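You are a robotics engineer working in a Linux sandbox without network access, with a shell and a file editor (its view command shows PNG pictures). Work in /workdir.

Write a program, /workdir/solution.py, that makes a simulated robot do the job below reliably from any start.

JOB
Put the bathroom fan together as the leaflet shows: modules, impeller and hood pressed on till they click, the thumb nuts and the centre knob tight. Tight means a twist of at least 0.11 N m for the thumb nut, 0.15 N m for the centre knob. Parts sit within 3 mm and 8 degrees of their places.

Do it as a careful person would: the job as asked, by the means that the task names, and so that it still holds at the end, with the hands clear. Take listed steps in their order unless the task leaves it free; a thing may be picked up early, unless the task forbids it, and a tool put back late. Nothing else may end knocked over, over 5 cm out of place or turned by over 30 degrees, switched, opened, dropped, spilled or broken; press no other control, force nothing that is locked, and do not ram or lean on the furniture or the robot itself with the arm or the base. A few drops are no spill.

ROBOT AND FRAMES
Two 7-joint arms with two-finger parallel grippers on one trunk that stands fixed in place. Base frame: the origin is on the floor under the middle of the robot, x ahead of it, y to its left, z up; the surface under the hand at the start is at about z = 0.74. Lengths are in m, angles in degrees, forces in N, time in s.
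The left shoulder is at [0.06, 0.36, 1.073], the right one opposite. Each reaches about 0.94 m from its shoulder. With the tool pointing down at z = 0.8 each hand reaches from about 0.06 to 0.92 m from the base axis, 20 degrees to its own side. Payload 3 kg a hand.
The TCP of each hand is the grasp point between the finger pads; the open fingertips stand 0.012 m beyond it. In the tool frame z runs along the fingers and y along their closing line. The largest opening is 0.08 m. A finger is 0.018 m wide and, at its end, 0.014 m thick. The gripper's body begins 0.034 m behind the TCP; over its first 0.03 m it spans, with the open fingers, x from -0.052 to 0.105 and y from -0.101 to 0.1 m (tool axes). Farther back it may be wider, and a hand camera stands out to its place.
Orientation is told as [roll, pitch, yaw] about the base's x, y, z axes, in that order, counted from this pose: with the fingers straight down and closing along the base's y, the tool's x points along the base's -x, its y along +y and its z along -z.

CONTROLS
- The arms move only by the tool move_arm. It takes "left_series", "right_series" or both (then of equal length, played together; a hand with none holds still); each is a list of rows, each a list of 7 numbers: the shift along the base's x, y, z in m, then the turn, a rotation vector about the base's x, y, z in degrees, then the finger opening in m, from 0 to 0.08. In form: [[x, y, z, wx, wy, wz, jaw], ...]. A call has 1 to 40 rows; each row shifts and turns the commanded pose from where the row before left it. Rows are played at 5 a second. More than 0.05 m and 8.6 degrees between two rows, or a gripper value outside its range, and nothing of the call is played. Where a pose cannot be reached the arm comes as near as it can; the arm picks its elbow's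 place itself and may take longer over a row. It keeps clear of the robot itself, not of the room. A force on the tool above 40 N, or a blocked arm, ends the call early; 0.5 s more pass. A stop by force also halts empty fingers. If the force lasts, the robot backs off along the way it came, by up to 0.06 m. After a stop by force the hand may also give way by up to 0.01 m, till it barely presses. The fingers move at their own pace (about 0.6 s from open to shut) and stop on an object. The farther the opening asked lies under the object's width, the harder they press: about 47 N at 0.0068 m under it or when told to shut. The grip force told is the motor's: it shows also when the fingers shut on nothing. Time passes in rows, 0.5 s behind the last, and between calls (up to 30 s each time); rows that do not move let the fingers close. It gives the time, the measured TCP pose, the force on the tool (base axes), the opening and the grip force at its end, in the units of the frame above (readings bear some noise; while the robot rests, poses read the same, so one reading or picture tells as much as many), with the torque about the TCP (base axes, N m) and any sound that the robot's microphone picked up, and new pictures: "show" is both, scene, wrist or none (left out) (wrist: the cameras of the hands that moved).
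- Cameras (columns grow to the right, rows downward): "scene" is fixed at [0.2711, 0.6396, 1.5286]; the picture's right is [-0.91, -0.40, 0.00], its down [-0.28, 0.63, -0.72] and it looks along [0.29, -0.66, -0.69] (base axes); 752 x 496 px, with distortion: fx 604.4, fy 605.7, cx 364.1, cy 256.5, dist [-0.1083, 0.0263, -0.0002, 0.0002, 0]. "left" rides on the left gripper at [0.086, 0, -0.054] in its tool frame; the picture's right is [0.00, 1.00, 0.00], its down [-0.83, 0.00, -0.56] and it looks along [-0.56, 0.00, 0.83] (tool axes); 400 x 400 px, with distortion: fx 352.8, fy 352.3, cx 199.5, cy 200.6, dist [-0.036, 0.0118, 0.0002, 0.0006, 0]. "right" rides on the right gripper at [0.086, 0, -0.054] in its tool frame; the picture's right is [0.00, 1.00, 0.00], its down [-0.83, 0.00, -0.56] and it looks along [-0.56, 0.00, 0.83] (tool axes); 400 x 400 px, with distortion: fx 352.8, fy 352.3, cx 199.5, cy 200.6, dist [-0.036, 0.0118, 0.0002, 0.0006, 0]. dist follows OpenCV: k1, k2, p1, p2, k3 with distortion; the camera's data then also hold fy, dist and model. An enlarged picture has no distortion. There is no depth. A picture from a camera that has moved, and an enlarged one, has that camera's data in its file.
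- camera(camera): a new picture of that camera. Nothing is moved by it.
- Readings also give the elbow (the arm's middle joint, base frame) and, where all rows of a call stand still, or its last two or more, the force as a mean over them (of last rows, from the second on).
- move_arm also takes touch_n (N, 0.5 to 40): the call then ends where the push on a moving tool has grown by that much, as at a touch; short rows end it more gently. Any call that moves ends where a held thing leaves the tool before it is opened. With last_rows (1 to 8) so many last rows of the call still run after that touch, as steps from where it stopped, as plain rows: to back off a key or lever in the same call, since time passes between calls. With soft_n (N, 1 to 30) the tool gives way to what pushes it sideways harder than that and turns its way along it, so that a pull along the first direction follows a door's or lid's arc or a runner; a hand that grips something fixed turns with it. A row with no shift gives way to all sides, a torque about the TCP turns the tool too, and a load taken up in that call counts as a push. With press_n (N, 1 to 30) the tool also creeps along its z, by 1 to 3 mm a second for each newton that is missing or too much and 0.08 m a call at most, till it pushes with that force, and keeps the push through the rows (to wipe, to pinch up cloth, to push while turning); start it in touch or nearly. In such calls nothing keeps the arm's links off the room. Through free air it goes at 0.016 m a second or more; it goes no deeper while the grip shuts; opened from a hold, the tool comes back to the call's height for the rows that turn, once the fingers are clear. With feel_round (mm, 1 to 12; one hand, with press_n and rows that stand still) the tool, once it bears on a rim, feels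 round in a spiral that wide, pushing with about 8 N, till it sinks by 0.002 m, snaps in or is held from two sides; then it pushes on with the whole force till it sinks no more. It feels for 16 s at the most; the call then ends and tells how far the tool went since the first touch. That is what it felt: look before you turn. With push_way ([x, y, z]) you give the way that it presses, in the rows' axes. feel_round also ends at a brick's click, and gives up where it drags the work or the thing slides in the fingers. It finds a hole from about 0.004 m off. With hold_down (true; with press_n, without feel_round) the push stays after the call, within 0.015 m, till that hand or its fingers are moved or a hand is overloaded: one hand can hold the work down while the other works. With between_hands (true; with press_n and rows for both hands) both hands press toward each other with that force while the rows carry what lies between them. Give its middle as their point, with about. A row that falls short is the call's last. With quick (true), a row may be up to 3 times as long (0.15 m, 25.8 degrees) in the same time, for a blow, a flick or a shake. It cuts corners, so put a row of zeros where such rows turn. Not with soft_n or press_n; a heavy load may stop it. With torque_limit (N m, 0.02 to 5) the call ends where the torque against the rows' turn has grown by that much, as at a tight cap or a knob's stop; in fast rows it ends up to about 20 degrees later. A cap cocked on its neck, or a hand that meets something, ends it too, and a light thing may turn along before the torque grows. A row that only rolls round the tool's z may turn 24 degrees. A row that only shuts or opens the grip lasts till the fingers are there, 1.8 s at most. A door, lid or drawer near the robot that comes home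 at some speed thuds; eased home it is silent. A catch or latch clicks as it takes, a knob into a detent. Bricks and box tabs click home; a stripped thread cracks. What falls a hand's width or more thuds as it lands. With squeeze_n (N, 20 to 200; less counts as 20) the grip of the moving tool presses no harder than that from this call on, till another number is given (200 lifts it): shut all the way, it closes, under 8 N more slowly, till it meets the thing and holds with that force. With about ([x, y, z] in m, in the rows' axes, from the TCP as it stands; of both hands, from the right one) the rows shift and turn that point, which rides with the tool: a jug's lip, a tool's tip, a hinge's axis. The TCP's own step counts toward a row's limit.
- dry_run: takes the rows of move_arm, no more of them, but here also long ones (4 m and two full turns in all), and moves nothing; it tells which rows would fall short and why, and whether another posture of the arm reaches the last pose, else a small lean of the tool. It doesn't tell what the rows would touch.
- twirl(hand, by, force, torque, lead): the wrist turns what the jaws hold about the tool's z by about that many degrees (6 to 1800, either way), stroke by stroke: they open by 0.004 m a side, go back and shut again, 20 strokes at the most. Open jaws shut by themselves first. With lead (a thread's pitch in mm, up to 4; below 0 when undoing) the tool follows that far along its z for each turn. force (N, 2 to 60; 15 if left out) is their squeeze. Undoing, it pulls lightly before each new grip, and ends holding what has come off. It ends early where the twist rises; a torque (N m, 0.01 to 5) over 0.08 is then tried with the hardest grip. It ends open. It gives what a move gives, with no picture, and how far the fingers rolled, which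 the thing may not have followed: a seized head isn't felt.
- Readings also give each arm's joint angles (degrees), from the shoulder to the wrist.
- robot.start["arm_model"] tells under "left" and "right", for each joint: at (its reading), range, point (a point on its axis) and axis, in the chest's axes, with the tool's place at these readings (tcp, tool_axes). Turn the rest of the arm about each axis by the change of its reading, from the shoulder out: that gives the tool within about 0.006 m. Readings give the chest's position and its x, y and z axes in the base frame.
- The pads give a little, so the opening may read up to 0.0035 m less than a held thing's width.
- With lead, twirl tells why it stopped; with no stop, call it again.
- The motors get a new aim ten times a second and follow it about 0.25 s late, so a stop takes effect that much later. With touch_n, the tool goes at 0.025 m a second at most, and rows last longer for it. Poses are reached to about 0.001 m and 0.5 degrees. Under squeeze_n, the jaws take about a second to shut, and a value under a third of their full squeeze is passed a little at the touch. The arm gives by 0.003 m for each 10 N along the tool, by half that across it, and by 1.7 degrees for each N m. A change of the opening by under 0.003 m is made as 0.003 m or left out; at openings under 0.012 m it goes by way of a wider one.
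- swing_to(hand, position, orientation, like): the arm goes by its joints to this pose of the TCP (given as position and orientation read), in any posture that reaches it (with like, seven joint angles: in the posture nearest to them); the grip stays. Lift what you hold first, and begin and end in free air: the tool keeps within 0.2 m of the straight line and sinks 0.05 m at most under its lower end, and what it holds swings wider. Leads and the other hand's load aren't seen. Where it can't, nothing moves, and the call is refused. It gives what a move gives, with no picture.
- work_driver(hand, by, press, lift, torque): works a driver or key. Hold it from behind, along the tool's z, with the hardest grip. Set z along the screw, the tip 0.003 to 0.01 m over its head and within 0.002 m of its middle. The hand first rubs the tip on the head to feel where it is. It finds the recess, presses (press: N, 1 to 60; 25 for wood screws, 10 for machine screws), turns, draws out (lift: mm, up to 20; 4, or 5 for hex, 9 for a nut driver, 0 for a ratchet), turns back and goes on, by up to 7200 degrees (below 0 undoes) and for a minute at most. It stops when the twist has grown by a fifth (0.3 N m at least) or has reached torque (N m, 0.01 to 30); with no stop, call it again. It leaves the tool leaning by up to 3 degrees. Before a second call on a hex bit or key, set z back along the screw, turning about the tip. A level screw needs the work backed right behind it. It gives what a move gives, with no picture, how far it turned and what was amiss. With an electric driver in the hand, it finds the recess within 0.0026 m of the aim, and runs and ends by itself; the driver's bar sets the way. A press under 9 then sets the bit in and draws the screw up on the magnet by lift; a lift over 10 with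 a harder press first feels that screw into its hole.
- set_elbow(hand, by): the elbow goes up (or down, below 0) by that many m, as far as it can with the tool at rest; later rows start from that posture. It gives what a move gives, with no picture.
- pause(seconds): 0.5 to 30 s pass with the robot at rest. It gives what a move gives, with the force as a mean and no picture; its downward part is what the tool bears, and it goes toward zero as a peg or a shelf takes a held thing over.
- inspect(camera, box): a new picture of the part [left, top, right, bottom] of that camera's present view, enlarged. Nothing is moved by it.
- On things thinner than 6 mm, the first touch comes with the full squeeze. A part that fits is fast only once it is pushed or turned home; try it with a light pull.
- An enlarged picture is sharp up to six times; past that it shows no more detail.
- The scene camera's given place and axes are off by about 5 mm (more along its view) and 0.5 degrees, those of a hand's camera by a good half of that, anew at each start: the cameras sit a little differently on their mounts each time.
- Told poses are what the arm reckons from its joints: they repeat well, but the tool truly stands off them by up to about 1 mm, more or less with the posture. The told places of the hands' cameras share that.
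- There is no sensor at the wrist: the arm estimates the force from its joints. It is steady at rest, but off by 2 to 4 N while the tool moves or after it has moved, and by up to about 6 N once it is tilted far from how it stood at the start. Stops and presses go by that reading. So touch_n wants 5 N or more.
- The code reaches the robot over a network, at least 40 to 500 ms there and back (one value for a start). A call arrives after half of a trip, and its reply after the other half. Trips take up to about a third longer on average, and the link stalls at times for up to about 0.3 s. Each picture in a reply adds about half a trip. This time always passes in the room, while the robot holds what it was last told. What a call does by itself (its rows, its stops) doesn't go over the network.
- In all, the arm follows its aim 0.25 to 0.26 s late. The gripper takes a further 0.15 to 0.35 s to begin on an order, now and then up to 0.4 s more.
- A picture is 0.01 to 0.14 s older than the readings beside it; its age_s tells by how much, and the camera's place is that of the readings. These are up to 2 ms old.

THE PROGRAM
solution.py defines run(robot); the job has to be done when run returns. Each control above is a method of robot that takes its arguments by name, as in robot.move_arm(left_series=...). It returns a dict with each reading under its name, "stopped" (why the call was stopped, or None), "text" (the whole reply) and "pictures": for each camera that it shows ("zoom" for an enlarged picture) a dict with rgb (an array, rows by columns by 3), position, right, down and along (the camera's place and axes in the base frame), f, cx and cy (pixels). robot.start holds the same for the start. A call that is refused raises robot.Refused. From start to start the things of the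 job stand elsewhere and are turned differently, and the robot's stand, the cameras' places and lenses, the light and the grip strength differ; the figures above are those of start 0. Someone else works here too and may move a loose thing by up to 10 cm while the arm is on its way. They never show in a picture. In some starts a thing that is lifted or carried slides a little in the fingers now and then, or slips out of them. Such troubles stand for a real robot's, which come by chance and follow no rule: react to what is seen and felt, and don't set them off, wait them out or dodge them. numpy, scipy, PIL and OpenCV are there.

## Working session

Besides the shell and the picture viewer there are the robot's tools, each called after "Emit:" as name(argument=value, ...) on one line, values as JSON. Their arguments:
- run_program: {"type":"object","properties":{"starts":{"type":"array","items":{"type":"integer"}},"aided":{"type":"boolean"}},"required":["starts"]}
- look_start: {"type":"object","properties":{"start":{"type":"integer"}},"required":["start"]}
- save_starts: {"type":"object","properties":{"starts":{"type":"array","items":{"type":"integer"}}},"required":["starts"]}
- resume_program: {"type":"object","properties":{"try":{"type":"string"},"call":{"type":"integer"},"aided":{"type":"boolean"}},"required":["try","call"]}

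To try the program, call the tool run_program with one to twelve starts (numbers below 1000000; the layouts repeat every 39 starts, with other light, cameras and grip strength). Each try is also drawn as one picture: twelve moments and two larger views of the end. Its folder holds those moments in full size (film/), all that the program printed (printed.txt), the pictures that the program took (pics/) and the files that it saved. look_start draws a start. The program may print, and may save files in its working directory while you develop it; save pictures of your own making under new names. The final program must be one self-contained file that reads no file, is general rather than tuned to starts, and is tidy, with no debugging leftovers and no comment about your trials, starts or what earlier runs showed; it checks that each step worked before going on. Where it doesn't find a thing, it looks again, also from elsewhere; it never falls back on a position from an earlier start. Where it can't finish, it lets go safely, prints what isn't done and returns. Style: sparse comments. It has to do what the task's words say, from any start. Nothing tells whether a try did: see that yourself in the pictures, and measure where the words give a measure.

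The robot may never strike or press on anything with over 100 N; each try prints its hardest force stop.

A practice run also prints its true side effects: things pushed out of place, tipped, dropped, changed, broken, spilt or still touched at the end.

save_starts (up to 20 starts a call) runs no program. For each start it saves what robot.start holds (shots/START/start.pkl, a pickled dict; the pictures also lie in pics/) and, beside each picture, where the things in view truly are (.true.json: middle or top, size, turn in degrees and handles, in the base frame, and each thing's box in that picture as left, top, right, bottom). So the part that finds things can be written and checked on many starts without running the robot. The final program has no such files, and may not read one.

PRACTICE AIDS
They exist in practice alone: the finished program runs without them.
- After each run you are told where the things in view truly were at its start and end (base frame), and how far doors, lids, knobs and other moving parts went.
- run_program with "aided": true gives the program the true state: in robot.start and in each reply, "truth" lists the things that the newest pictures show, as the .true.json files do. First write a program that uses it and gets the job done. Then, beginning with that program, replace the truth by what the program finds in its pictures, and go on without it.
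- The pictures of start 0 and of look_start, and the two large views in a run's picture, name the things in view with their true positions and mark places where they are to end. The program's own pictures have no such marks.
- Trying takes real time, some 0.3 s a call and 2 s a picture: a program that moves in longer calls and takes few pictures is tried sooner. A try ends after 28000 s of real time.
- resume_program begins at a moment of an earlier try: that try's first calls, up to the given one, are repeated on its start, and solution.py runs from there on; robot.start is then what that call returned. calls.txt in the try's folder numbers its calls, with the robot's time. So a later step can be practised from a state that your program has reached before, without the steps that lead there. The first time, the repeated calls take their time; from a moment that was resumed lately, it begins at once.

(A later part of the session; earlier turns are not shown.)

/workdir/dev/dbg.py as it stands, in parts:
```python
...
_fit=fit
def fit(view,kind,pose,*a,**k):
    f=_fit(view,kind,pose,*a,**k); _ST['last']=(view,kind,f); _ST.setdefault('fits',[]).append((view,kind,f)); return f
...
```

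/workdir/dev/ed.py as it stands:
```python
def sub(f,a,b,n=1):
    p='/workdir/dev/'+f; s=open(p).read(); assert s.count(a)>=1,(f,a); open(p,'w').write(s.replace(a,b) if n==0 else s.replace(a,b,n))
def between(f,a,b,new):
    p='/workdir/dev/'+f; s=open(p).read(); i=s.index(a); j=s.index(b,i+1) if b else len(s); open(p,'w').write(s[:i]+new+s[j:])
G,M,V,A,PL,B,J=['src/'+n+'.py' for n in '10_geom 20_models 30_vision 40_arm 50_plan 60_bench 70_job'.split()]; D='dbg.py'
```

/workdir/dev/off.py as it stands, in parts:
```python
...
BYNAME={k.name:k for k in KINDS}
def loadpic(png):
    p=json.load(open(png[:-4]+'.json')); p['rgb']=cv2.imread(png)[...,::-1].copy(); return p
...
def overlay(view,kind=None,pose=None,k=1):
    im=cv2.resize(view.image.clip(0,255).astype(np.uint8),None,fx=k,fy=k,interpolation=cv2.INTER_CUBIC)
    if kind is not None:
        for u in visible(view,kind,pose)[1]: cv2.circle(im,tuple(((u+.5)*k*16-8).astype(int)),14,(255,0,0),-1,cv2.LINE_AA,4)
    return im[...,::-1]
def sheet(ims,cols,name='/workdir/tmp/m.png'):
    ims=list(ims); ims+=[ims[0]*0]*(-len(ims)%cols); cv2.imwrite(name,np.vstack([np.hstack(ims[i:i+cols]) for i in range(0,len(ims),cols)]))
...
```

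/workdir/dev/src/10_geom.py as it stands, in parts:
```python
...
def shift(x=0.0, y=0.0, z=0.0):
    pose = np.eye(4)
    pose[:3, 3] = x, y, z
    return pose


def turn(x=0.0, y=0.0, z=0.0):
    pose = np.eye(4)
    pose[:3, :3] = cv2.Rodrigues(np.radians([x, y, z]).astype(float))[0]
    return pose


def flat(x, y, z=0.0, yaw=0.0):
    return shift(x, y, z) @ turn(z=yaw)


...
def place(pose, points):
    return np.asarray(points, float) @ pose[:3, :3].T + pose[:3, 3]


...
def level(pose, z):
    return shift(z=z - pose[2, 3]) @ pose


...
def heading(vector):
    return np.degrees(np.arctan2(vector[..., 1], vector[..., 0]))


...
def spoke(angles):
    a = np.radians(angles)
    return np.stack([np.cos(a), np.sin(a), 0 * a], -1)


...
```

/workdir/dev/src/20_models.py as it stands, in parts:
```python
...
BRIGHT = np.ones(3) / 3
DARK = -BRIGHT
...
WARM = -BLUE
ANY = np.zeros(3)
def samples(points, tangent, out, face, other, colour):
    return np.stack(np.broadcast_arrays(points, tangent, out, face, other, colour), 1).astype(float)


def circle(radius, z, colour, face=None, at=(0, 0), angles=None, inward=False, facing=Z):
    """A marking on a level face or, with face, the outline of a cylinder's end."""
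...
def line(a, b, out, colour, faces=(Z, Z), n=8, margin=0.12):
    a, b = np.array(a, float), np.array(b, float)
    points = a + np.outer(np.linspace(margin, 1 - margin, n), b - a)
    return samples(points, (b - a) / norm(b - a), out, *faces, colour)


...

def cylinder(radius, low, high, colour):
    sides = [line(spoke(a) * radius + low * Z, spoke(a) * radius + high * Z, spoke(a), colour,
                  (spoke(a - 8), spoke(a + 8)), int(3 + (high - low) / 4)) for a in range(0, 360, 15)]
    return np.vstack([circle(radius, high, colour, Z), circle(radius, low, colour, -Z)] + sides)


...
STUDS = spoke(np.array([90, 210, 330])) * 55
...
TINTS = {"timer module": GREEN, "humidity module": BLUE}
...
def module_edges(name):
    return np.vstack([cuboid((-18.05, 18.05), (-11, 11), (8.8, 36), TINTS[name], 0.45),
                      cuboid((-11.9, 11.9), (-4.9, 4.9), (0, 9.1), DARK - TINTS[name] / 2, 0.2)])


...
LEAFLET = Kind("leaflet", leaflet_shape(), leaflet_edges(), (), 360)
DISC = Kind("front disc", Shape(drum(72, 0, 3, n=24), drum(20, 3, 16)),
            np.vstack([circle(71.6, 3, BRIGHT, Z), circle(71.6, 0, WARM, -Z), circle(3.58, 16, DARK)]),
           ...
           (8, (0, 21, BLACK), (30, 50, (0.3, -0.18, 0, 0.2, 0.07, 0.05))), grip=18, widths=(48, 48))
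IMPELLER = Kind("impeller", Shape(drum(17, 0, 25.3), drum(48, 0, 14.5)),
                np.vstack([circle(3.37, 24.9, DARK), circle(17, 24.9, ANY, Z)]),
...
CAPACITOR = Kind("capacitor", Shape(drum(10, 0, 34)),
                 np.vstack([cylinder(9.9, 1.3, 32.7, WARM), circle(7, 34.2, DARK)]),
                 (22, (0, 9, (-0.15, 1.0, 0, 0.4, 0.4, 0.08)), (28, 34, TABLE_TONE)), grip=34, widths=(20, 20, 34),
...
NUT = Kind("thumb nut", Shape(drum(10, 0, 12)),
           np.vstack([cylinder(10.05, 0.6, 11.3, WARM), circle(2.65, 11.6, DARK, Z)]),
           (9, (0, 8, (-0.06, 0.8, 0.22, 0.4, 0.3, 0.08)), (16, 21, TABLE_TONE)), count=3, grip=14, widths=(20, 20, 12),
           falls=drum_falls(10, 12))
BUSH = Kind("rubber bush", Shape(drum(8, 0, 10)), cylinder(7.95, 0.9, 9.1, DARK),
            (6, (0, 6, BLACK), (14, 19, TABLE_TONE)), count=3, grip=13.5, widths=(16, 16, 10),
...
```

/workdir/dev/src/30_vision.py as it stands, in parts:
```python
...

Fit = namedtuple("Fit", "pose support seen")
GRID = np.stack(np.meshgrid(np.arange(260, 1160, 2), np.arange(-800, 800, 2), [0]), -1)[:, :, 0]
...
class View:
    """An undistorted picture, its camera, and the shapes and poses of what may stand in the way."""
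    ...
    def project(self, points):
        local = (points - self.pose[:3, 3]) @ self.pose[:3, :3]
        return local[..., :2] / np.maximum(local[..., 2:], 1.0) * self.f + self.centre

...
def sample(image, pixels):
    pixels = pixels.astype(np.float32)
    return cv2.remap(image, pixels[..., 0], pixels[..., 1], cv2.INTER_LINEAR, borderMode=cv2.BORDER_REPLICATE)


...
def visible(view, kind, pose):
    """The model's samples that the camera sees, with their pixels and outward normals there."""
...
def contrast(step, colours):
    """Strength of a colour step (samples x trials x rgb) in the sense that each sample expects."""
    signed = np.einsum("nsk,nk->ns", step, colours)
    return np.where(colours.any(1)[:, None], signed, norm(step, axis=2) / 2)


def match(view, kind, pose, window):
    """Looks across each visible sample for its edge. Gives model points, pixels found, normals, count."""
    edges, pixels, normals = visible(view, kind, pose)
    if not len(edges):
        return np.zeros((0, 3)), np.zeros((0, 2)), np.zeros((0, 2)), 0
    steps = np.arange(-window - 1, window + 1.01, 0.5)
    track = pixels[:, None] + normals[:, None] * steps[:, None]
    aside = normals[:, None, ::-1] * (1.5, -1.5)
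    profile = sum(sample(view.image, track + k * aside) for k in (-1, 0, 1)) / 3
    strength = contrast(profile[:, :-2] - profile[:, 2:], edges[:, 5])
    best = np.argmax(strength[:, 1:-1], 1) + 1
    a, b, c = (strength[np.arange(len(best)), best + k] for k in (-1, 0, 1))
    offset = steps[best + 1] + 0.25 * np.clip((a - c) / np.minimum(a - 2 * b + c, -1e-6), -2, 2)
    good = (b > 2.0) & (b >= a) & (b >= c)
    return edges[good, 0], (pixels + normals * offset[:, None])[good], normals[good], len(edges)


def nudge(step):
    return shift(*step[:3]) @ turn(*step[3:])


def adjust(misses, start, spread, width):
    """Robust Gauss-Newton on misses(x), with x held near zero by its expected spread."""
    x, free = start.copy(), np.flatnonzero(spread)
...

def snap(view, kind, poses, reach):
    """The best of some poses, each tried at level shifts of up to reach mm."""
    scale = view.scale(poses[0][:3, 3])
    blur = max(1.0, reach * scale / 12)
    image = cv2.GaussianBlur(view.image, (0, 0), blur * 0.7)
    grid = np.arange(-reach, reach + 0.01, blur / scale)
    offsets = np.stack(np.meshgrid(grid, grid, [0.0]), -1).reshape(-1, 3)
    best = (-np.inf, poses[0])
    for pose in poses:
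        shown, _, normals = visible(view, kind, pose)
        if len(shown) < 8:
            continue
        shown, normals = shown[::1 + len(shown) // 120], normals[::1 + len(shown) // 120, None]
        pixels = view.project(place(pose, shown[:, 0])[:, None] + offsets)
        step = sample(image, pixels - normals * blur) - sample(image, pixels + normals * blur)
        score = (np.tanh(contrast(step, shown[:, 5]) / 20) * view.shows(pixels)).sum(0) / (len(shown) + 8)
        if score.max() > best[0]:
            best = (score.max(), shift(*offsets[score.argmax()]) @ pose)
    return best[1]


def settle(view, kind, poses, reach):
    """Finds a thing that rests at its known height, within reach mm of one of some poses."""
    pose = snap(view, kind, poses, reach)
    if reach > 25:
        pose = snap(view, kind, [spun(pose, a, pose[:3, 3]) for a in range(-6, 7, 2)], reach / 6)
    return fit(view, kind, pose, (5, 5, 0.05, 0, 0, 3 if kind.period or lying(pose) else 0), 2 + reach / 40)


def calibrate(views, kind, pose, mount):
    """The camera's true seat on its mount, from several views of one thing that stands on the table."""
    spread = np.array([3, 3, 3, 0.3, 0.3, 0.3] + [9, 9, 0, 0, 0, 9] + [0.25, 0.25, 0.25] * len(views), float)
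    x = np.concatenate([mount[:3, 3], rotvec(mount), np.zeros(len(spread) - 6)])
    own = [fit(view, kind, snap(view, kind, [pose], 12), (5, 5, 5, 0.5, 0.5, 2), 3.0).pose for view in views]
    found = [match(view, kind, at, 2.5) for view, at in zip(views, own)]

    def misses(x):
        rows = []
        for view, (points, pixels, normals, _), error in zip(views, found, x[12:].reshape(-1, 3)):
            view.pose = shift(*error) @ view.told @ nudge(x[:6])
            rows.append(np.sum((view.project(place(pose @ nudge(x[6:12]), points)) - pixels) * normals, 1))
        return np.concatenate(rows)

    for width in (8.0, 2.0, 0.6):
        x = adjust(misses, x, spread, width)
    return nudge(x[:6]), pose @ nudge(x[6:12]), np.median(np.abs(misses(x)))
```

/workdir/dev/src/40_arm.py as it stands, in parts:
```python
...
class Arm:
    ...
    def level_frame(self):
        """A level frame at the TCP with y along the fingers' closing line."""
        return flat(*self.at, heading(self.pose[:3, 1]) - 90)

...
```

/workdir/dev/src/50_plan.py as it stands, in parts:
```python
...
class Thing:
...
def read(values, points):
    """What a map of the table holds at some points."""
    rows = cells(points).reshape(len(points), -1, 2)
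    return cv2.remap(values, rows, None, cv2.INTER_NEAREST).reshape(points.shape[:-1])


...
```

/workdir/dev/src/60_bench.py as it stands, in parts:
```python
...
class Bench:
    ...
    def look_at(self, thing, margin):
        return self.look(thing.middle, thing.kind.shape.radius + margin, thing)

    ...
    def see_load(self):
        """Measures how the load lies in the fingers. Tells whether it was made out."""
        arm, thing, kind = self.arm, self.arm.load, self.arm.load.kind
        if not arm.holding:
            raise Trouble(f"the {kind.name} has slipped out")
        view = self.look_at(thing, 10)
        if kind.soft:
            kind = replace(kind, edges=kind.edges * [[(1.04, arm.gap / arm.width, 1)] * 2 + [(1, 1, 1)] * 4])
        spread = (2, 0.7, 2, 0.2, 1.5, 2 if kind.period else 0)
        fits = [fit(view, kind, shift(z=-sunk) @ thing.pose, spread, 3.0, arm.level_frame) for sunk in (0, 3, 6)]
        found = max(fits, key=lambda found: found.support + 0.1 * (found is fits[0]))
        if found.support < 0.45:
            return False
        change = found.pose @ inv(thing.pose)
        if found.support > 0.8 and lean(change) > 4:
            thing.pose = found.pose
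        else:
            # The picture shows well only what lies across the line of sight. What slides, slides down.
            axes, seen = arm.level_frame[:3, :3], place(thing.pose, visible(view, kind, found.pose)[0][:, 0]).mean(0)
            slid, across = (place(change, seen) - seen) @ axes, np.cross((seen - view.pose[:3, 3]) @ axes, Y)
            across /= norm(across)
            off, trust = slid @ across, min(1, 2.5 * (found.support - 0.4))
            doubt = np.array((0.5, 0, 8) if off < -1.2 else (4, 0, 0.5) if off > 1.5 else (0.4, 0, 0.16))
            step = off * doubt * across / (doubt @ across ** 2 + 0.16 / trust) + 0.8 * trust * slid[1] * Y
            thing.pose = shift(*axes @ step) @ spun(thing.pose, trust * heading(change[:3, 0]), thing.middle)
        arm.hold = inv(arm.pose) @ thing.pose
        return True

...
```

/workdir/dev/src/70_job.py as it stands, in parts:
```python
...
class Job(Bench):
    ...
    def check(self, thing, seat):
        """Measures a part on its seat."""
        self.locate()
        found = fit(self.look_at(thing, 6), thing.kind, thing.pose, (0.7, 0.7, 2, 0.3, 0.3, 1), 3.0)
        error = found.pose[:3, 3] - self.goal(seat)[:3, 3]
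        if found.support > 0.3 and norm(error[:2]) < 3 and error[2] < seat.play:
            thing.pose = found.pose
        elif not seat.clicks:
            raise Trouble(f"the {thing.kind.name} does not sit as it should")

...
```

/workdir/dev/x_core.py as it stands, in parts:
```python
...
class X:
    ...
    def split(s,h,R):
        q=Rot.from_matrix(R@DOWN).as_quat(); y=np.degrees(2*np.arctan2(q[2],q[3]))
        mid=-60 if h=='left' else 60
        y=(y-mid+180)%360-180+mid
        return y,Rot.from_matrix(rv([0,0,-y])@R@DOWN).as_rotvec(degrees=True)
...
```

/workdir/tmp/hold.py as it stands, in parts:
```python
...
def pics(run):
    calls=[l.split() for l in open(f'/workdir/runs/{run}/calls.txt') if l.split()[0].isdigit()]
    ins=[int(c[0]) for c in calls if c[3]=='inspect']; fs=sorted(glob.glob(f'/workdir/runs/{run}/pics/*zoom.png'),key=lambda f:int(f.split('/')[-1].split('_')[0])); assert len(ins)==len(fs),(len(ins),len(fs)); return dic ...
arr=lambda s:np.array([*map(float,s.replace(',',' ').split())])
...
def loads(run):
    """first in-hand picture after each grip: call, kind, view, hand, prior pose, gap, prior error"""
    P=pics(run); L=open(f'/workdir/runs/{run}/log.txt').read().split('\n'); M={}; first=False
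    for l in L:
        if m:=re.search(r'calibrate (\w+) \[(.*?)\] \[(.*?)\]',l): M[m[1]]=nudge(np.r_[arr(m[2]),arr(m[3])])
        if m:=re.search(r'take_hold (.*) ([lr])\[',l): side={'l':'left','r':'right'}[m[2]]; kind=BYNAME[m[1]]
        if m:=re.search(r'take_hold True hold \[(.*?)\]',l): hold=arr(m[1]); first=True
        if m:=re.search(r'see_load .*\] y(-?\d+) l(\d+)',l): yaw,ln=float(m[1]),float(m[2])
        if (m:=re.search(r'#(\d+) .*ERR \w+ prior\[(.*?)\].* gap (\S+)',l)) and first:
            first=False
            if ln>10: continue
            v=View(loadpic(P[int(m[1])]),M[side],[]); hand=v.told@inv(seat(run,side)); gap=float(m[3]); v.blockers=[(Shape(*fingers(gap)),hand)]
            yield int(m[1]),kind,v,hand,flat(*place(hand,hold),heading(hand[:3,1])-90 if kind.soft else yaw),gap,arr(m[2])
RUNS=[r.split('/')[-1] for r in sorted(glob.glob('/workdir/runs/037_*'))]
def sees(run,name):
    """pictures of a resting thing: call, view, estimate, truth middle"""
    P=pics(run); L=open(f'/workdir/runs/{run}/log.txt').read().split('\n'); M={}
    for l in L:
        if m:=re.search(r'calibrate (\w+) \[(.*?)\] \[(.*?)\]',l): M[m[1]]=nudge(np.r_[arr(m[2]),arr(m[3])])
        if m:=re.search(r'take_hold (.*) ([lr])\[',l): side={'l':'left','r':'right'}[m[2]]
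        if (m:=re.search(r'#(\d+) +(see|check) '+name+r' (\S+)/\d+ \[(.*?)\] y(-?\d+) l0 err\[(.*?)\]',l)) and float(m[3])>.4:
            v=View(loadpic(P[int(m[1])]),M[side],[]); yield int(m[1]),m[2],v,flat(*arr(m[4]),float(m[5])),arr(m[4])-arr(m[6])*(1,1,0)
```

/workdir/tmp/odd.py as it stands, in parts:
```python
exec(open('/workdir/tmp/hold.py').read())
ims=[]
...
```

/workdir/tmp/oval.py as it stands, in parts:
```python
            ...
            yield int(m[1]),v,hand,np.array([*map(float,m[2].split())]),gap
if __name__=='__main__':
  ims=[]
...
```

```bash
cd /workdir; cp -r dev/src dev/old/src_042; cat > tmp/e.py <<'E'
exec(open('/workdir/dev/ed.py').read())
between(M,'def cylinder(','STUDS =','''def rounded(points, tangent, face, other, rounding, colour):
    """The outline of the rounded edge between two faces, in three facets."""
    rows = []
    for a in (0, 30, 60):
        first, middle, last = (face * c + other * s for c, s, _ in spoke(a + np.array([0, 15, 30])))
        rows.append(samples(points + rounding * (middle - face - other), tangent, middle, first, last, colour))
    return np.vstack(rows)


def mantle(radius, low, high, colour):
    return np.vstack([line(*(spoke(a) * radius + np.outer((low, high), Z)), spoke(a), colour,
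                           (spoke(a - 8), spoke(a + 8)), int(3 + (high - low) / 4)) for a in range(0, 360, 15)])


def cylinder(radius, height, rounding, colour):
    out = spoke(np.arange(0, 360, 7.5))
    ends = [rounded(out * radius + z * Z, np.cross(Z, out), face, out, rounding, colour)
            for z, face in ((0, -Z), (height, Z))]
    return np.vstack([*ends, mantle(radius, rounding, height - rounding, colour)])


def cuboid(xs, ys, zs, rounding, colour):
    ends, axes, rows = np.array([xs, ys, zs], float), np.eye(3), []
    for k, i, j in itertools.product(range(3), (0, 1), (0, 1)):
        u, v = (k + 1) % 3, (k + 2) % 3
        along = np.outer(np.interp(np.linspace(0.12, 0.88, 10), (0, 1), ends[k]), axes[k])
        faces = axes[u] * (2 * i - 1), axes[v] * (2 * j - 1)
        rows.append(rounded(along + axes[u] * ends[u, i] + axes[v] * ends[v, j], axes[k], *faces, rounding, colour))
    return np.vstack(rows)


''')
sub(M,'''cuboid((-18.05, 18.05), (-11, 11), (8.8, 36), TINTS[name], 0.45),
                      cuboid((-11.9, 11.9), (-4.9, 4.9), (0, 9.1), DARK - TINTS[name] / 2, 0.2)])''','''cuboid((-18.05, 18.05), (-11, 11), (8.8, 36), 1.5, TINTS[name]),
                      cuboid((-11.9, 11.9), (-4.9, 4.9), (0, 9.1), 0.7, DARK - TINTS[name] / 2)])''')
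sub(M,'cylinder(9.9, 1.3, 32.7, WARM)','cylinder(10, 34, 2, WARM)')
sub(M,'cylinder(10.05, 0.6, 11.3, WARM)','cylinder(10.1, 12, 1.1, WARM)')
sub(M,'cylinder(7.95, 0.9, 9.1, DARK)','cylinder(8, 10, 1.4, DARK)')
between(V,'def match(','def nudge(','''def match(view, kind, pose, window):
    """Looks across each visible sample for its edge."""
    edges, pixels, normals = visible(view, kind, pose)
    if not len(edges):
        return Match(view, edges[:, 0], pixels, normals, 0)
    steps = np.arange(-window - 1, window + 1.01, 0.5)
    track = pixels[:, None] + normals[:, None] * steps[:, None]
    aside = normals[:, None, ::-1] * (1.5, -1.5)
    profile = sum(sample(view.image, track + k * aside) for k in (-1, 0, 1)) / 3
    strength = contrast(profile[:, :-2] - profile[:, 2:], edges[:, 5])
    best = np.argmax(strength[:, 1:-1], 1) + 1
    a, b, c = (strength[np.arange(len(best)), best + k] for k in (-1, 0, 1))
    offset = steps[best + 1] + 0.25 * np.clip((a - c) / np.minimum(a - 2 * b + c, -1e-6), -2, 2)
    good = (b > 2.0) & (b >= a) & (b >= c)
    return Match(view, edges[good, 0], (pixels + normals * offset[:, None])[good], normals[good], len(edges))


def residuals(matches, pose):
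    """By how many pixels a model misses the edges that were found for it."""
    return np.concatenate([np.sum((m.view.project(place(pose, m.points)) - m.pixels) * m.normals, 1) for m in matches])


''')
sub(V,'Fit = namedtuple("Fit", "pose support seen")','Match = namedtuple("Match", "view points pixels normals seen")\nFit = namedtuple("Fit", "pose support seen")')
between(V,'def fit(','def snap(','''def fit(views, kind, pose, spread, reach=2.0, frame=None):
    """Refines a pose that is within reach mm. spread: how far it may shift and turn in frame's axes."""
    middle = place(pose, kind.shape.middle)
    frame = shift(*middle) if frame is None else frame
    spread, x, rest, scale = np.array(spread, float), np.zeros(6), inv(frame) @ pose, views[0].scale(middle)

    def misses(x):
        return residuals(matches, frame @ nudge(x) @ rest)

    for window in np.geomspace(max(3.0, reach * scale), max(2.5, 0.4 * scale), 5):
        matches = [match(view, kind, frame @ nudge(x) @ rest, window) for view in views]
        x = adjust(misses, x, spread, max(0.6, window / 4))
    seen = sum(found.seen for found in matches)
    return Fit(frame @ nudge(x) @ rest, np.sum(np.abs(misses(x)) < max(1.0, 0.25 * scale)) / max(seen, 1), seen)


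''')
sub(V,'return fit(view, kind, pose, (5,','return fit([view], kind, pose, (5,')
between(V,'    own = [fit(','    for width in (8.0','''    own = [fit([view], kind, snap(view, kind, [pose], 12), (5, 5, 5, 0.5, 0.5, 2), 3.0).pose for view in views]
    matches = [match(view, kind, at, 2.5) for view, at in zip(views, own)]

    def misses(x):
        for view, error in zip(views, x[12:].reshape(-1, 3)):
            view.pose = shift(*error) @ view.told @ nudge(x[:6])
        return residuals(matches, pose @ nudge(x[6:12]))

''')
sub(B,'fit(view, kind, shift(z=-sunk)','fit([view], kind, shift(z=-sunk)')
sub(J,'fit(self.look_at(thing, 6), thing.kind','fit([self.look_at(thing, 6)], thing.kind')
E
python3 tmp/e.py
cat > tmp/cmp.py <<'E'
exec(open('/workdir/tmp/hold.py').read())
OLD={}
for f in ('10_geom','20_models'): exec(open(f'/workdir/dev/old/src_042/{f}.py').read(),OLD)
OLDK={k.name:k for k in OLD['KINDS']}
RUNS=[r.split('/')[-1] for r in sorted(glob.glob('/workdir/runs/037_*')+glob.glob('/workdir/runs/042_*'))]
def sees2(run,name):
    P=pics(run); L=open(f'/workdir/runs/{run}/log.txt').read().split('\n'); M={}
    for l in L:
        if m:=re.search(r'calibrate (\w+) \[(.*?)\] \[(.*?)\]',l): M[m[1]]=nudge(np.r_[arr(m[2]),arr(m[3])])
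        if m:=re.search(r'take_hold (.*) ([lr])\[',l): side={'l':'left','r':'right'}[m[2]]
        if (m:=re.search(r'#(\d+) +(see|check) '+name+r' (\S+)/\d+ \[(.*?)\] y(-?\d+) l0 err\[(.*?)\]',l)) and float(m[3])>.4:
            p=loadpic(P[int(m[1])]); v=View(p,M[side],[]); 
            yield int(m[1]),m[2],v,flat(*arr(m[4]),float(m[5])),arr(m[4])-arr(m[6])*(1,1,0)
if __name__=='__main__':
  for name in sys.argv[1:]:
    rows=[]
    for run in RUNS:
        try:
          for c,tag,v,pose,true in sees2(run,name):
            if tag!='see' or abs(pose[2,3])>.5: continue
            r=[]
            for k in (OLDK[name],BYNAME[name]):
                f=settle(v,k,[pose],4); d=(f.pose[:3,3]-true); a=(pose[:3,3]-v.pose[:3,3])*(1,1,0); a/=norm(a)
                r+= [f.support,d@a,d@np.cross(Z,a)]
            rows.append(r)
        except Exception as e: print(run,repr(e))
    rows=np.array(rows); print(name,len(rows),'mean',rows.mean(0),'sd',rows.std(0),'min',rows.min(0)[[0,3]])
E
python3 tmp/cmp.py "rubber bush" "thumb nut" capacitor "timer module" "humidity module"
```

```text
rubber bush 101 mean [ 0.98 -0.07  0.06  0.98 -0.1   0.06] sd [0.03 0.62 0.67 0.03 0.62 0.67] min [0.9  0.83]
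thumb nut 75 mean [ 0.89  0.12 -0.02  0.88  0.09 -0.02] sd [0.04 0.66 0.65 0.05 0.66 0.65] min [0.78 0.77]
capacitor 21 mean [ 0.99 -0.19 -0.11  1.   -0.22 -0.11] sd [0.02 0.56 0.5  0.   0.56 0.5 ] min [0.9 1. ]
timer module 40 mean [ 0.56 -0.01 -0.11  0.98  0.16 -0.1 ] sd [0.11 0.76 0.77 0.08 0.67 0.78] min [0.25 0.5 ]
humidity module 42 mean [0.57 0.03 0.07 1.   0.19 0.04] sd [0.09 0.67 0.58 0.   0.63 0.57] min [0.3  0.98]
```

```bash
cd /workdir; grep -h "see timer\|see humid" runs/042_start55/log.txt runs/042_start66/log.txt | head; cat > tmp/cmp2.py <<'E'
exec(open('/workdir/tmp/cmp.py').read().split("if __name__")[0])
class FA(Arm):
    def __init__(s): pass
res={}
for run in RUNS:
    s=int(run.split('start')[1])%39
    seat0=seat
    try:
      seat=lambda r,side,s=s: seat0(f'x_start{s}',side)
      for call,kind,v,hand,prior,gap,perr in loads(run):
        if kind.name not in ("rubber bush","thumb nut","capacitor","timer module","humidity module"): continue
        r=[]
        for k in (OLDK[kind.name],kind):
            a=FA(); a.pose=hand; a.gap=gap; a.width=kind.widths[0] if abs(gap-kind.widths[0])<7 else kind.widths[1]; t=Thing(k,prior); a.load=t
            kk=k
            if k.soft: kk=replace(k,edges=k.edges*[[(1.04,gap/a.width,1)]*2+[(1,1,1)]*4])
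            f=fit([v],kk,prior,(2,0.7,2,0.2,1.5,2 if k.period else 0),3.0,a.level_frame)
            d=(f.pose[:3,3]-prior[:3,3])@a.level_frame[:3,:3]+perr
            r+=[f.support,*d]
        res.setdefault(kind.name,[]).append(r)
    except Exception as e: print(run,repr(e))
    seat=seat0
for k,r in res.items():
    r=np.array(r); print(k,len(r),'med',np.median(r,0),'mad',1.5*np.median(np.abs(r-np.median(r,0)),0),'min',r.min(0)[[0,4]])
E
python3 tmp/cmp2.py
```

```text
1187.1 #462     see humidity module 0.79/104 [557.4 267.3  11. ] y92 l90 err[-0.6  0.   0. ] tilt90
1200.6 #471     see humidity module 0.76/104 [551.2 134.4  11. ] y107 l90 err[-0.6 -0.3  0. ] tilt90
1204.8 #473     see humidity module 0.98/60 [551.4 134.9  11.1] y107 l90 err[-0.3  0.1  0.1] tilt90
1219.6 #482     see humidity module 0.50/40 [569.6 140.8   0. ] y135 l0 err[-1.4  0.8  0. ] tilt0
1234.3 #485    see humidity module 0.35/60 [570.6 140.4   0. ] y135 l0 err[-0.4  0.4  0. ] tilt0
1242.3 #490    see humidity module 0.67/60 [570.5 140.3   0. ] y135 l0 err[-0.5  0.3  0. ] tilt0
1271.5 #511     see timer module 0.92/60 [625.4 388.2  11. ] y-41 l90 err[-0.4 -0.3  0. ] tilt90
1286.5 #520     see timer module 0.50/40 [568.9 138.5   0. ] y-75 l0 err[-1.1 -0.5  0. ] tilt0
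1291.2 #522    see timer module 0.67/60 [568.9 139.2   0. ] y-75 l0 err[-1.1  0.2  0. ] tilt0
1133.9 #349    see humidity module 0.25/60 [508.1 167.4   0. ] y46 l0 err[6.1 1.4 7. ] tilt90
rubber bush 80 med [ 0.94 -0.55  0.21  0.69  0.91  0.39  0.2  -0.  ] mad [0.05 0.9  0.71 0.67 0.05 0.76 0.7  0.62] min [0.6  0.44]
thumb nut 68 med [ 0.98 -0.04  0.45  0.44  0.98 -0.22  0.46  0.44] mad [0.04 0.87 1.02 0.33 0.02 0.79 1.04 0.37] min [0.65 0.65]
humidity module 44 med [ 0.69 -0.57  0.29  1.77  0.88  0.14  0.28  0.19] mad [0.12 1.07 0.91 0.86 0.15 0.72 0.99 0.48] min [0.52 0.7 ]
timer module 44 med [ 0.71 -0.99  0.08  1.72  0.88 -0.01  0.1   0.12] mad [0.13 1.   1.04 0.45 0.18 0.87 1.06 0.5 ] min [0.19 0.17]
capacitor 22 med [ 0.81 -0.58  0.34  0.57  0.9  -0.36  0.33  0.37] mad [0.04 1.02 0.86 0.35 0.04 0.85 0.85 0.4 ] min [0.74 0.84]
```

```bash
cd /workdir; cat > tmp/kn.py <<'E'
exec(open('/workdir/tmp/cmp.py').read().split("if __name__")[0])
name=sys.argv[1]; ims=[]
for run in RUNS[-12:]:
    for c,tag,v,pose,true in sees2(run,name):
        if tag=='see' and abs(pose[2,3])<.5:
            k=BYNAME[name]; f=settle(v,k,[pose],4)
            im=np.ascontiguousarray(overlay(v)); 
            m=match(v,k,f.pose,2.5); ok=np.abs(residuals([m],f.pose))<max(1,.25*v.scale(pose[:3,3]))
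            for u in visible(v,k,f.pose)[1]: cv2.circle(im,tuple(u.round().astype(int)),1,(0,0,255),-1)
            for u in m.pixels[ok]: cv2.circle(im,tuple(u.round().astype(int)),1,(0,255,0),-1)
            cv2.putText(im,f"{run[4:]} {f.support:.2f}",(3,24),0,.8,(0,255,255),2)
            ims.append(cv2.resize(im,(480,480),interpolation=cv2.INTER_AREA)); print(run,v.size,round(f.support,2)); break
sheet(ims[:int(sys.argv[2])],3)
E
python3 tmp/kn.py "centre knob" 6
```

```text
042_start55 [400 400] 0.78
042_start59 [400 400] 0.92
042_start61 [400 400] 0.93
042_start63 [400 400] 0.9
042_start66 [400 400] 0.8
042_start69 [400 400] 0.92
042_start77 [400 400] 0.88
```

View /workdir/tmp/m.png

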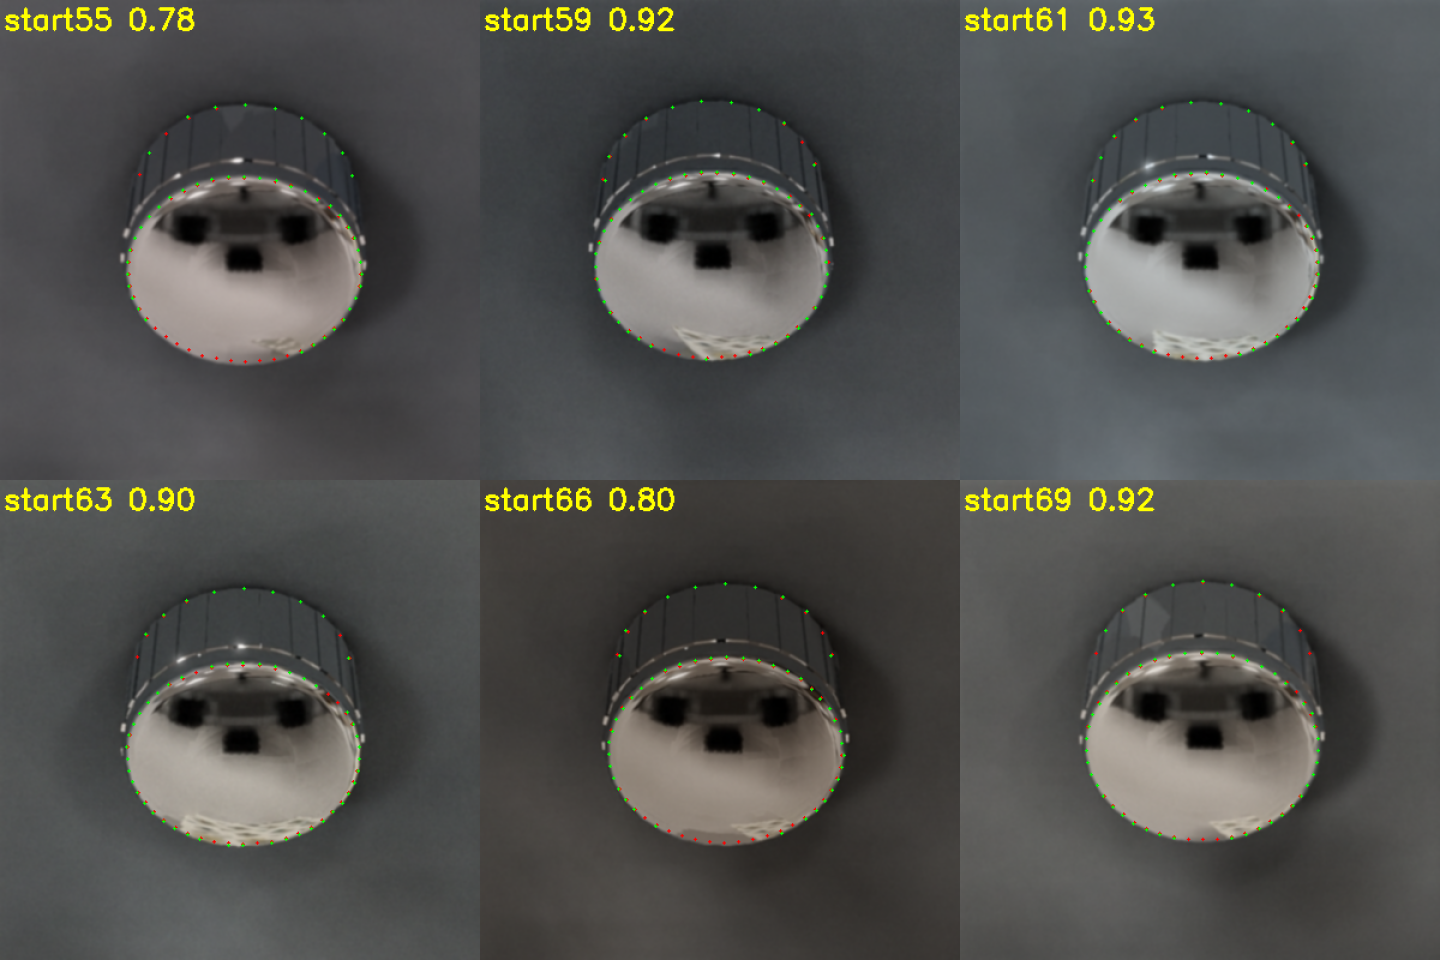

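```bash
cd /workdir; python3 tmp/kn.py "motor" 12 | tr '\n' ';'; cp tmp/m.png tmp/a.png; python3 tmp/kn.py "filter mat" 12| tr '\n' ';'; python3 - <<'E'
import cv2,numpy as np
a=cv2.imread('/workdir/tmp/a.png'); b=cv2.imread('/workdir/tmp/m.png')
cv2.imwrite('/workdir/tmp/m.png',np.vstack([a[480:960],b[480:960]]))
E
```

```text
042_start55 [400 400] 0.5;042_start59 [400 400] 0.63;042_start61 [400 400] 0.5;042_start63 [400 400] 0.52;042_start66 [400 400] 0.48;042_start67 [400 400] 0.6;042_start69 [400 400] 0.52;042_start71 [400 400] 0.63;042_start73 [400 400] 0.55;042_start74 [400 400] 0.65;042_start77 [400 400] 0.48;042_start55 [400 400] 0.5;042_start59 [400 400] 0.68;042_start61 [400 400] 0.68;042_start63 [400 400] 0.79;042_start66 [400 400] 0.5;042_start69 [400 400] 0.77;042_start77 [400 400] 0.51;
```

View /workdir/tmp/m.png

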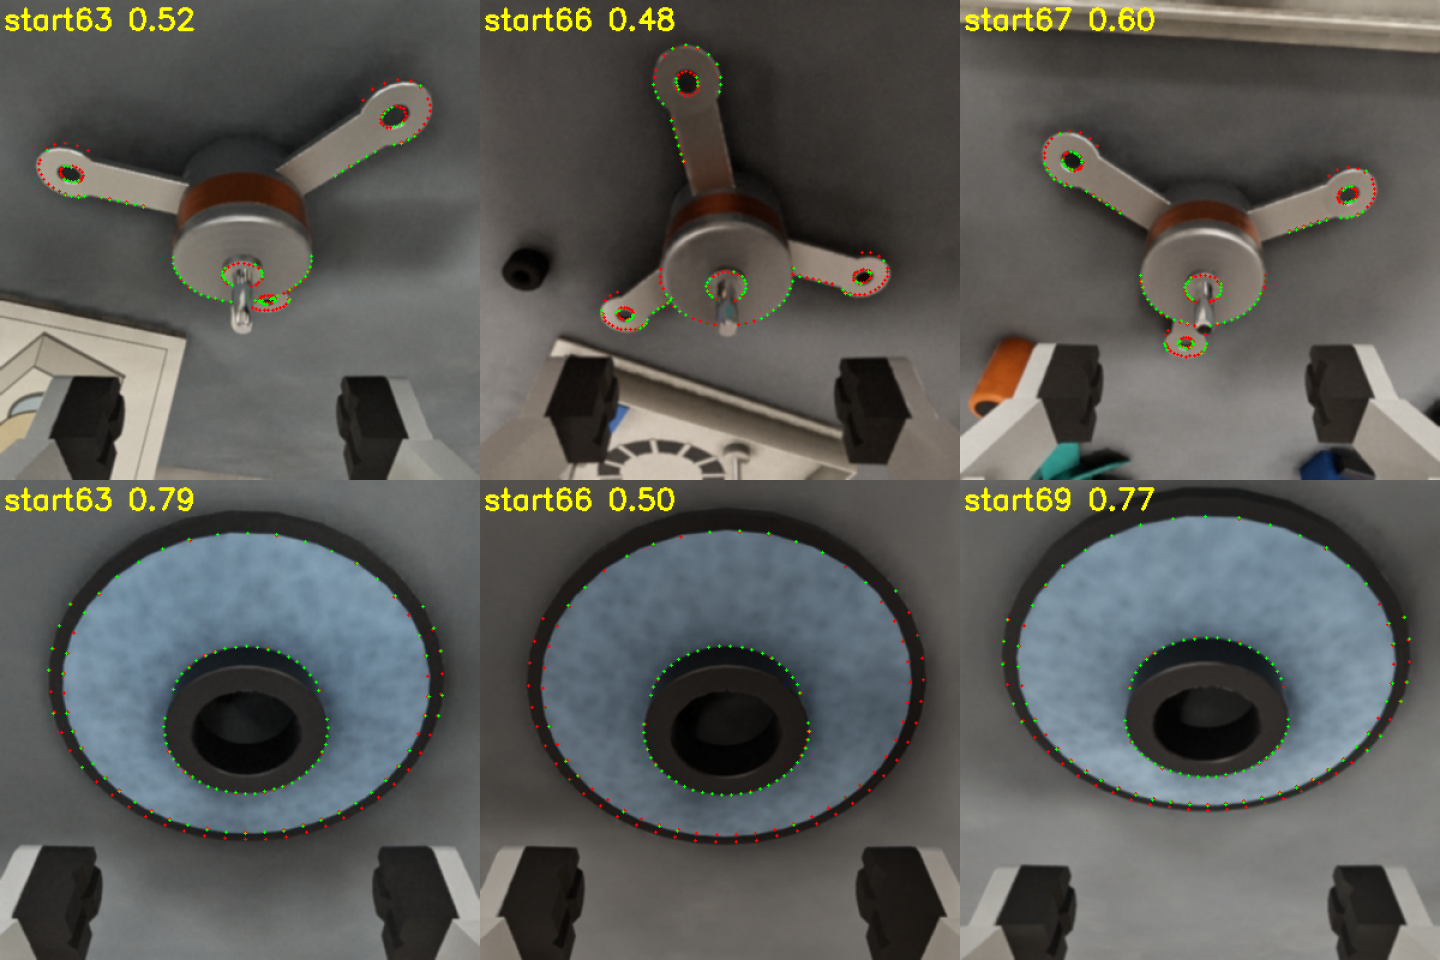

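```bash
cd /workdir; cat > tmp/refit.py <<'E'
exec(open('/workdir/tmp/cmp.py').read().split("if __name__")[0])
from scipy.optimize import least_squares
def motor_model(p):
    rows = [circle(p[0], p[1], ANY, Z), circle(p[2], p[3], ANY, angles=range(0, 360, 15))]
    for stud in STUDS*p[4]/55:
        a = heading(stud)
        rows.append(circle(p[5], p[6], DARK, at=stud, angles=range(0, 360, 20)))
        rows.append(circle(p[7], p[8], BRIGHT, Z, stud, a + np.linspace(-115, 115, 20)))
        rows.append(circle(p[7], p[9], ANY, -Z, stud, a + np.linspace(-115, 115, 12)))
        for out in (spoke(a + 90), spoke(a - 90)):
            rows.append(line(*(np.outer((30, 48), spoke(a)) + p[10] * out + p[8] * Z), out + Z, BRIGHT, (Z, out), 6))
    return np.vstack(rows)
def mat_model(p): return np.vstack([circle(p[0], p[1], DARK, Z), circle(p[2], p[3], BRIGHT), circle(p[4], p[5], DARK, Z),circle(p[6], p[7], DARK, -Z)])
def disc_model(p): return np.vstack([circle(p[0], p[1], BRIGHT, Z), circle(p[0], p[2], WARM, -Z), circle(p[3], p[4], DARK)])
def imp_model(p): return np.vstack([circle(p[0], p[1], DARK), circle(p[2], p[3], ANY, Z)])
MODELS={'motor':(motor_model,[20.9,35.3,6,39.4,55,3.27,13.2,9.43,13.2,10.5,7]),'filter mat':(mat_model,[60,4.2,55.9,4.2,24,15,24,4.2]),'front disc':(disc_model,[71.6,3,0,3.58,16]),'impeller':(imp_model,[3.37,24.9,17,24.9])}
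def data(name):
    out=[]
    for run in RUNS:
        try:
          for c,tag,v,pose,true in sees2(run,name):
            if tag=='see' and abs(pose[2,3])<.5: out.append([v,pose,true])
        except AssertionError: pass
    return out
if __name__=='__main__':
  for name in sys.argv[1:]:
    model,p0=MODELS[name]; p=np.array(p0,float); D=data(name); k0=BYNAME[name]
    for it,(win,w) in enumerate(((6,2.0),(4,1.0),(3,.6),(2.5,.5))):
        k=replace(k0,edges=model(p)); E=k.edges
        E2=E.copy(); ms=[]
        for v,pose,true in D:
            m=match(v,k,pose,win); idx=[np.argmin(norm(E[:,0]-q,axis=1)) for q in m.points]; ms.append((m,np.array(idx)))
        n=len(p)
        def f(x):
            P=model(x[:n])[:,0]; r=[]
            for (m,idx),d,y in zip(ms,D,x[n:].reshape(-1,4)):
                r.append(residuals([m._replace(points=P[idx])],shift(*y[:3])@d[1]@turn(z=y[3]))/w)
                r.append([(d[1][2,3]+y[2])/.4,y[3]*.01])
            return np.concatenate(r+[(x[:n]-p0)/2])
        x=least_squares(f,np.r_[p,np.zeros(4*len(D))],loss='cauchy',max_nfev=15).x; p=x[:n]
        for d,y in zip(D,x[n:].reshape(-1,4)): d[1]=shift(*y[:3])@d[1]@turn(z=y[3])
    print(name,len(D),p0,'->',p.round(2).tolist(),'z',np.array([d[1][2,3] for d in D]))
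    for kk in (k0,replace(k0,edges=model(p))):
        F=[settle(v,kk,[level(pose,0)],4) for v,pose,_ in D]; e=[]
        for f_,(v,pose,true) in zip(F,D):
            a=(pose[:3,3]-v.pose[:3,3])*(1,1,0); a/=norm(a); d=f_.pose[:3,3]-true; e.append((d@a,d@np.cross(Z,a)))
        print('  ',np.array([f_.support for f_ in F]),np.mean(e,0),np.std(e,0))
E
python3 tmp/refit.py motor "filter mat" "front disc" impeller
```

```text
motor 32 [20.9, 35.3, 6, 39.4, 55, 3.27, 13.2, 9.43, 13.2, 10.5, 7] -> [20.83, 35.67, 6.0, 39.39, 55.35, 3.25, 14.16, 9.45, 14.25, 13.96, 7.07] z [-0.13 -0.19 -0.32  0.14 -0.13 -0.04  0.16 -0.39 -0.01  0.02 -0.09  0.23 -0.14 -0.12  0.04  0.06  0.31 -0.12  0.28  0.4  -0.04  0.62 -0.14  0.17  0.27  0.32 -0.23 -0.14 -0.26  0.22 -0.27  0.36]
   [0.57 0.62 0.69 0.7  0.71 0.46 0.49 0.67 0.63 0.55 0.54 0.54 0.58 0.55 0.51 0.48 0.52 0.61 0.56 0.5  0.63 0.51 0.52 0.49 0.5  0.59 0.6  0.53 0.65 0.55 0.66 0.47] [ 0.67 -0.16] [0.68 0.59]
   [0.96 0.96 0.95 0.75 0.74 0.91 0.89 0.93 0.96 0.93 0.98 0.98 0.66 0.58 0.9  0.89 0.93 0.97 0.92 0.91 0.96 0.93 0.95 0.92 0.92 0.96 0.96 0.95 0.95 0.98 0.96 0.94] [ 0.2  -0.15] [0.56 0.58]
filter mat 20 [60, 4.2, 55.9, 4.2, 24, 15, 24, 4.2] -> [60.32, 4.77, 56.26, 4.41, 24.11, 14.81, 24.03, 4.14] z [-0.01 -0.03  0.39 -0.   -0.14 -0.07  0.09 -0.12 -0.03 -0.02 -0.06  0.07  0.15 -0.11 -0.14 -0.05  0.22  0.14 -0.21  0.17]
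   [0.69 0.65 0.4  0.58 0.64 0.65 0.5  0.62 0.7  0.83 0.63 0.54 0.45 0.69 0.65 0.79 0.44 0.49 0.76 0.5 ] [ 0.16 -0.03] [0.65 0.81]
   [0.98 0.99 0.99 1.   1.   0.99 0.99 0.95 1.   0.99 0.96 0.99 0.98 0.99 1.   1.   1.   1.   0.99 1.  ] [ 0.31 -0.03] [0.64 0.83]
front disc 19 [71.6, 3, 0, 3.58, 16] -> [71.45, 3.11, -1.2, 3.48, 16.76] z [-0.07 -0.16 -0.02  0.17  0.01 -0.03  0.01  0.01 -0.06 -0.   -0.03  0.2  -0.03  0.08 -0.19  0.12 -0.05  0.02  0.07]
   [0.85 0.9  0.91 0.88 0.88 0.89 0.93 0.92 0.81 0.88 0.88 0.88 0.86 0.88 0.76 0.86 0.94 0.94 0.88] [-0.39 -0.12] [0.58 0.77]
   [0.85 0.98 0.99 0.98 0.89 0.98 0.98 1.   0.84 0.99 0.95 0.96 0.96 0.99 0.75 0.99 0.99 0.95 0.98] [-0.78 -0.12] [0.57 0.77]
impeller 25 [3.37, 24.9, 17, 24.9] -> [3.38, 24.76, 17.04, 24.87] z [-0.01 -0.   -0.   -0.   -0.04 -0.   -0.   -0.   -0.01 -0.    0.03  0.03  0.   -0.03 -0.    0.01 -0.   -0.01 -0.03 -0.    0.1  -0.02 -0.   -0.01  0.03]
   [0.91 0.92 0.96 0.99 0.93 0.89 0.96 0.89 0.96 0.95 0.91 0.88 0.88 0.93 0.88 0.96 0.88 0.81 0.92 0.84 0.99 0.95 0.87 0.96 0.89] [-0.15 -0.34] [0.57 0.69]
   [0.92 0.92 0.95 0.99 0.99 0.91 0.99 0.85 0.95 0.92 0.92 0.85 0.88 0.93 0.84 0.99 0.87 0.85 0.92 0.8  0.99 0.95 0.87 0.96 0.91] [-0.04 -0.34] [0.57 0.69]
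```

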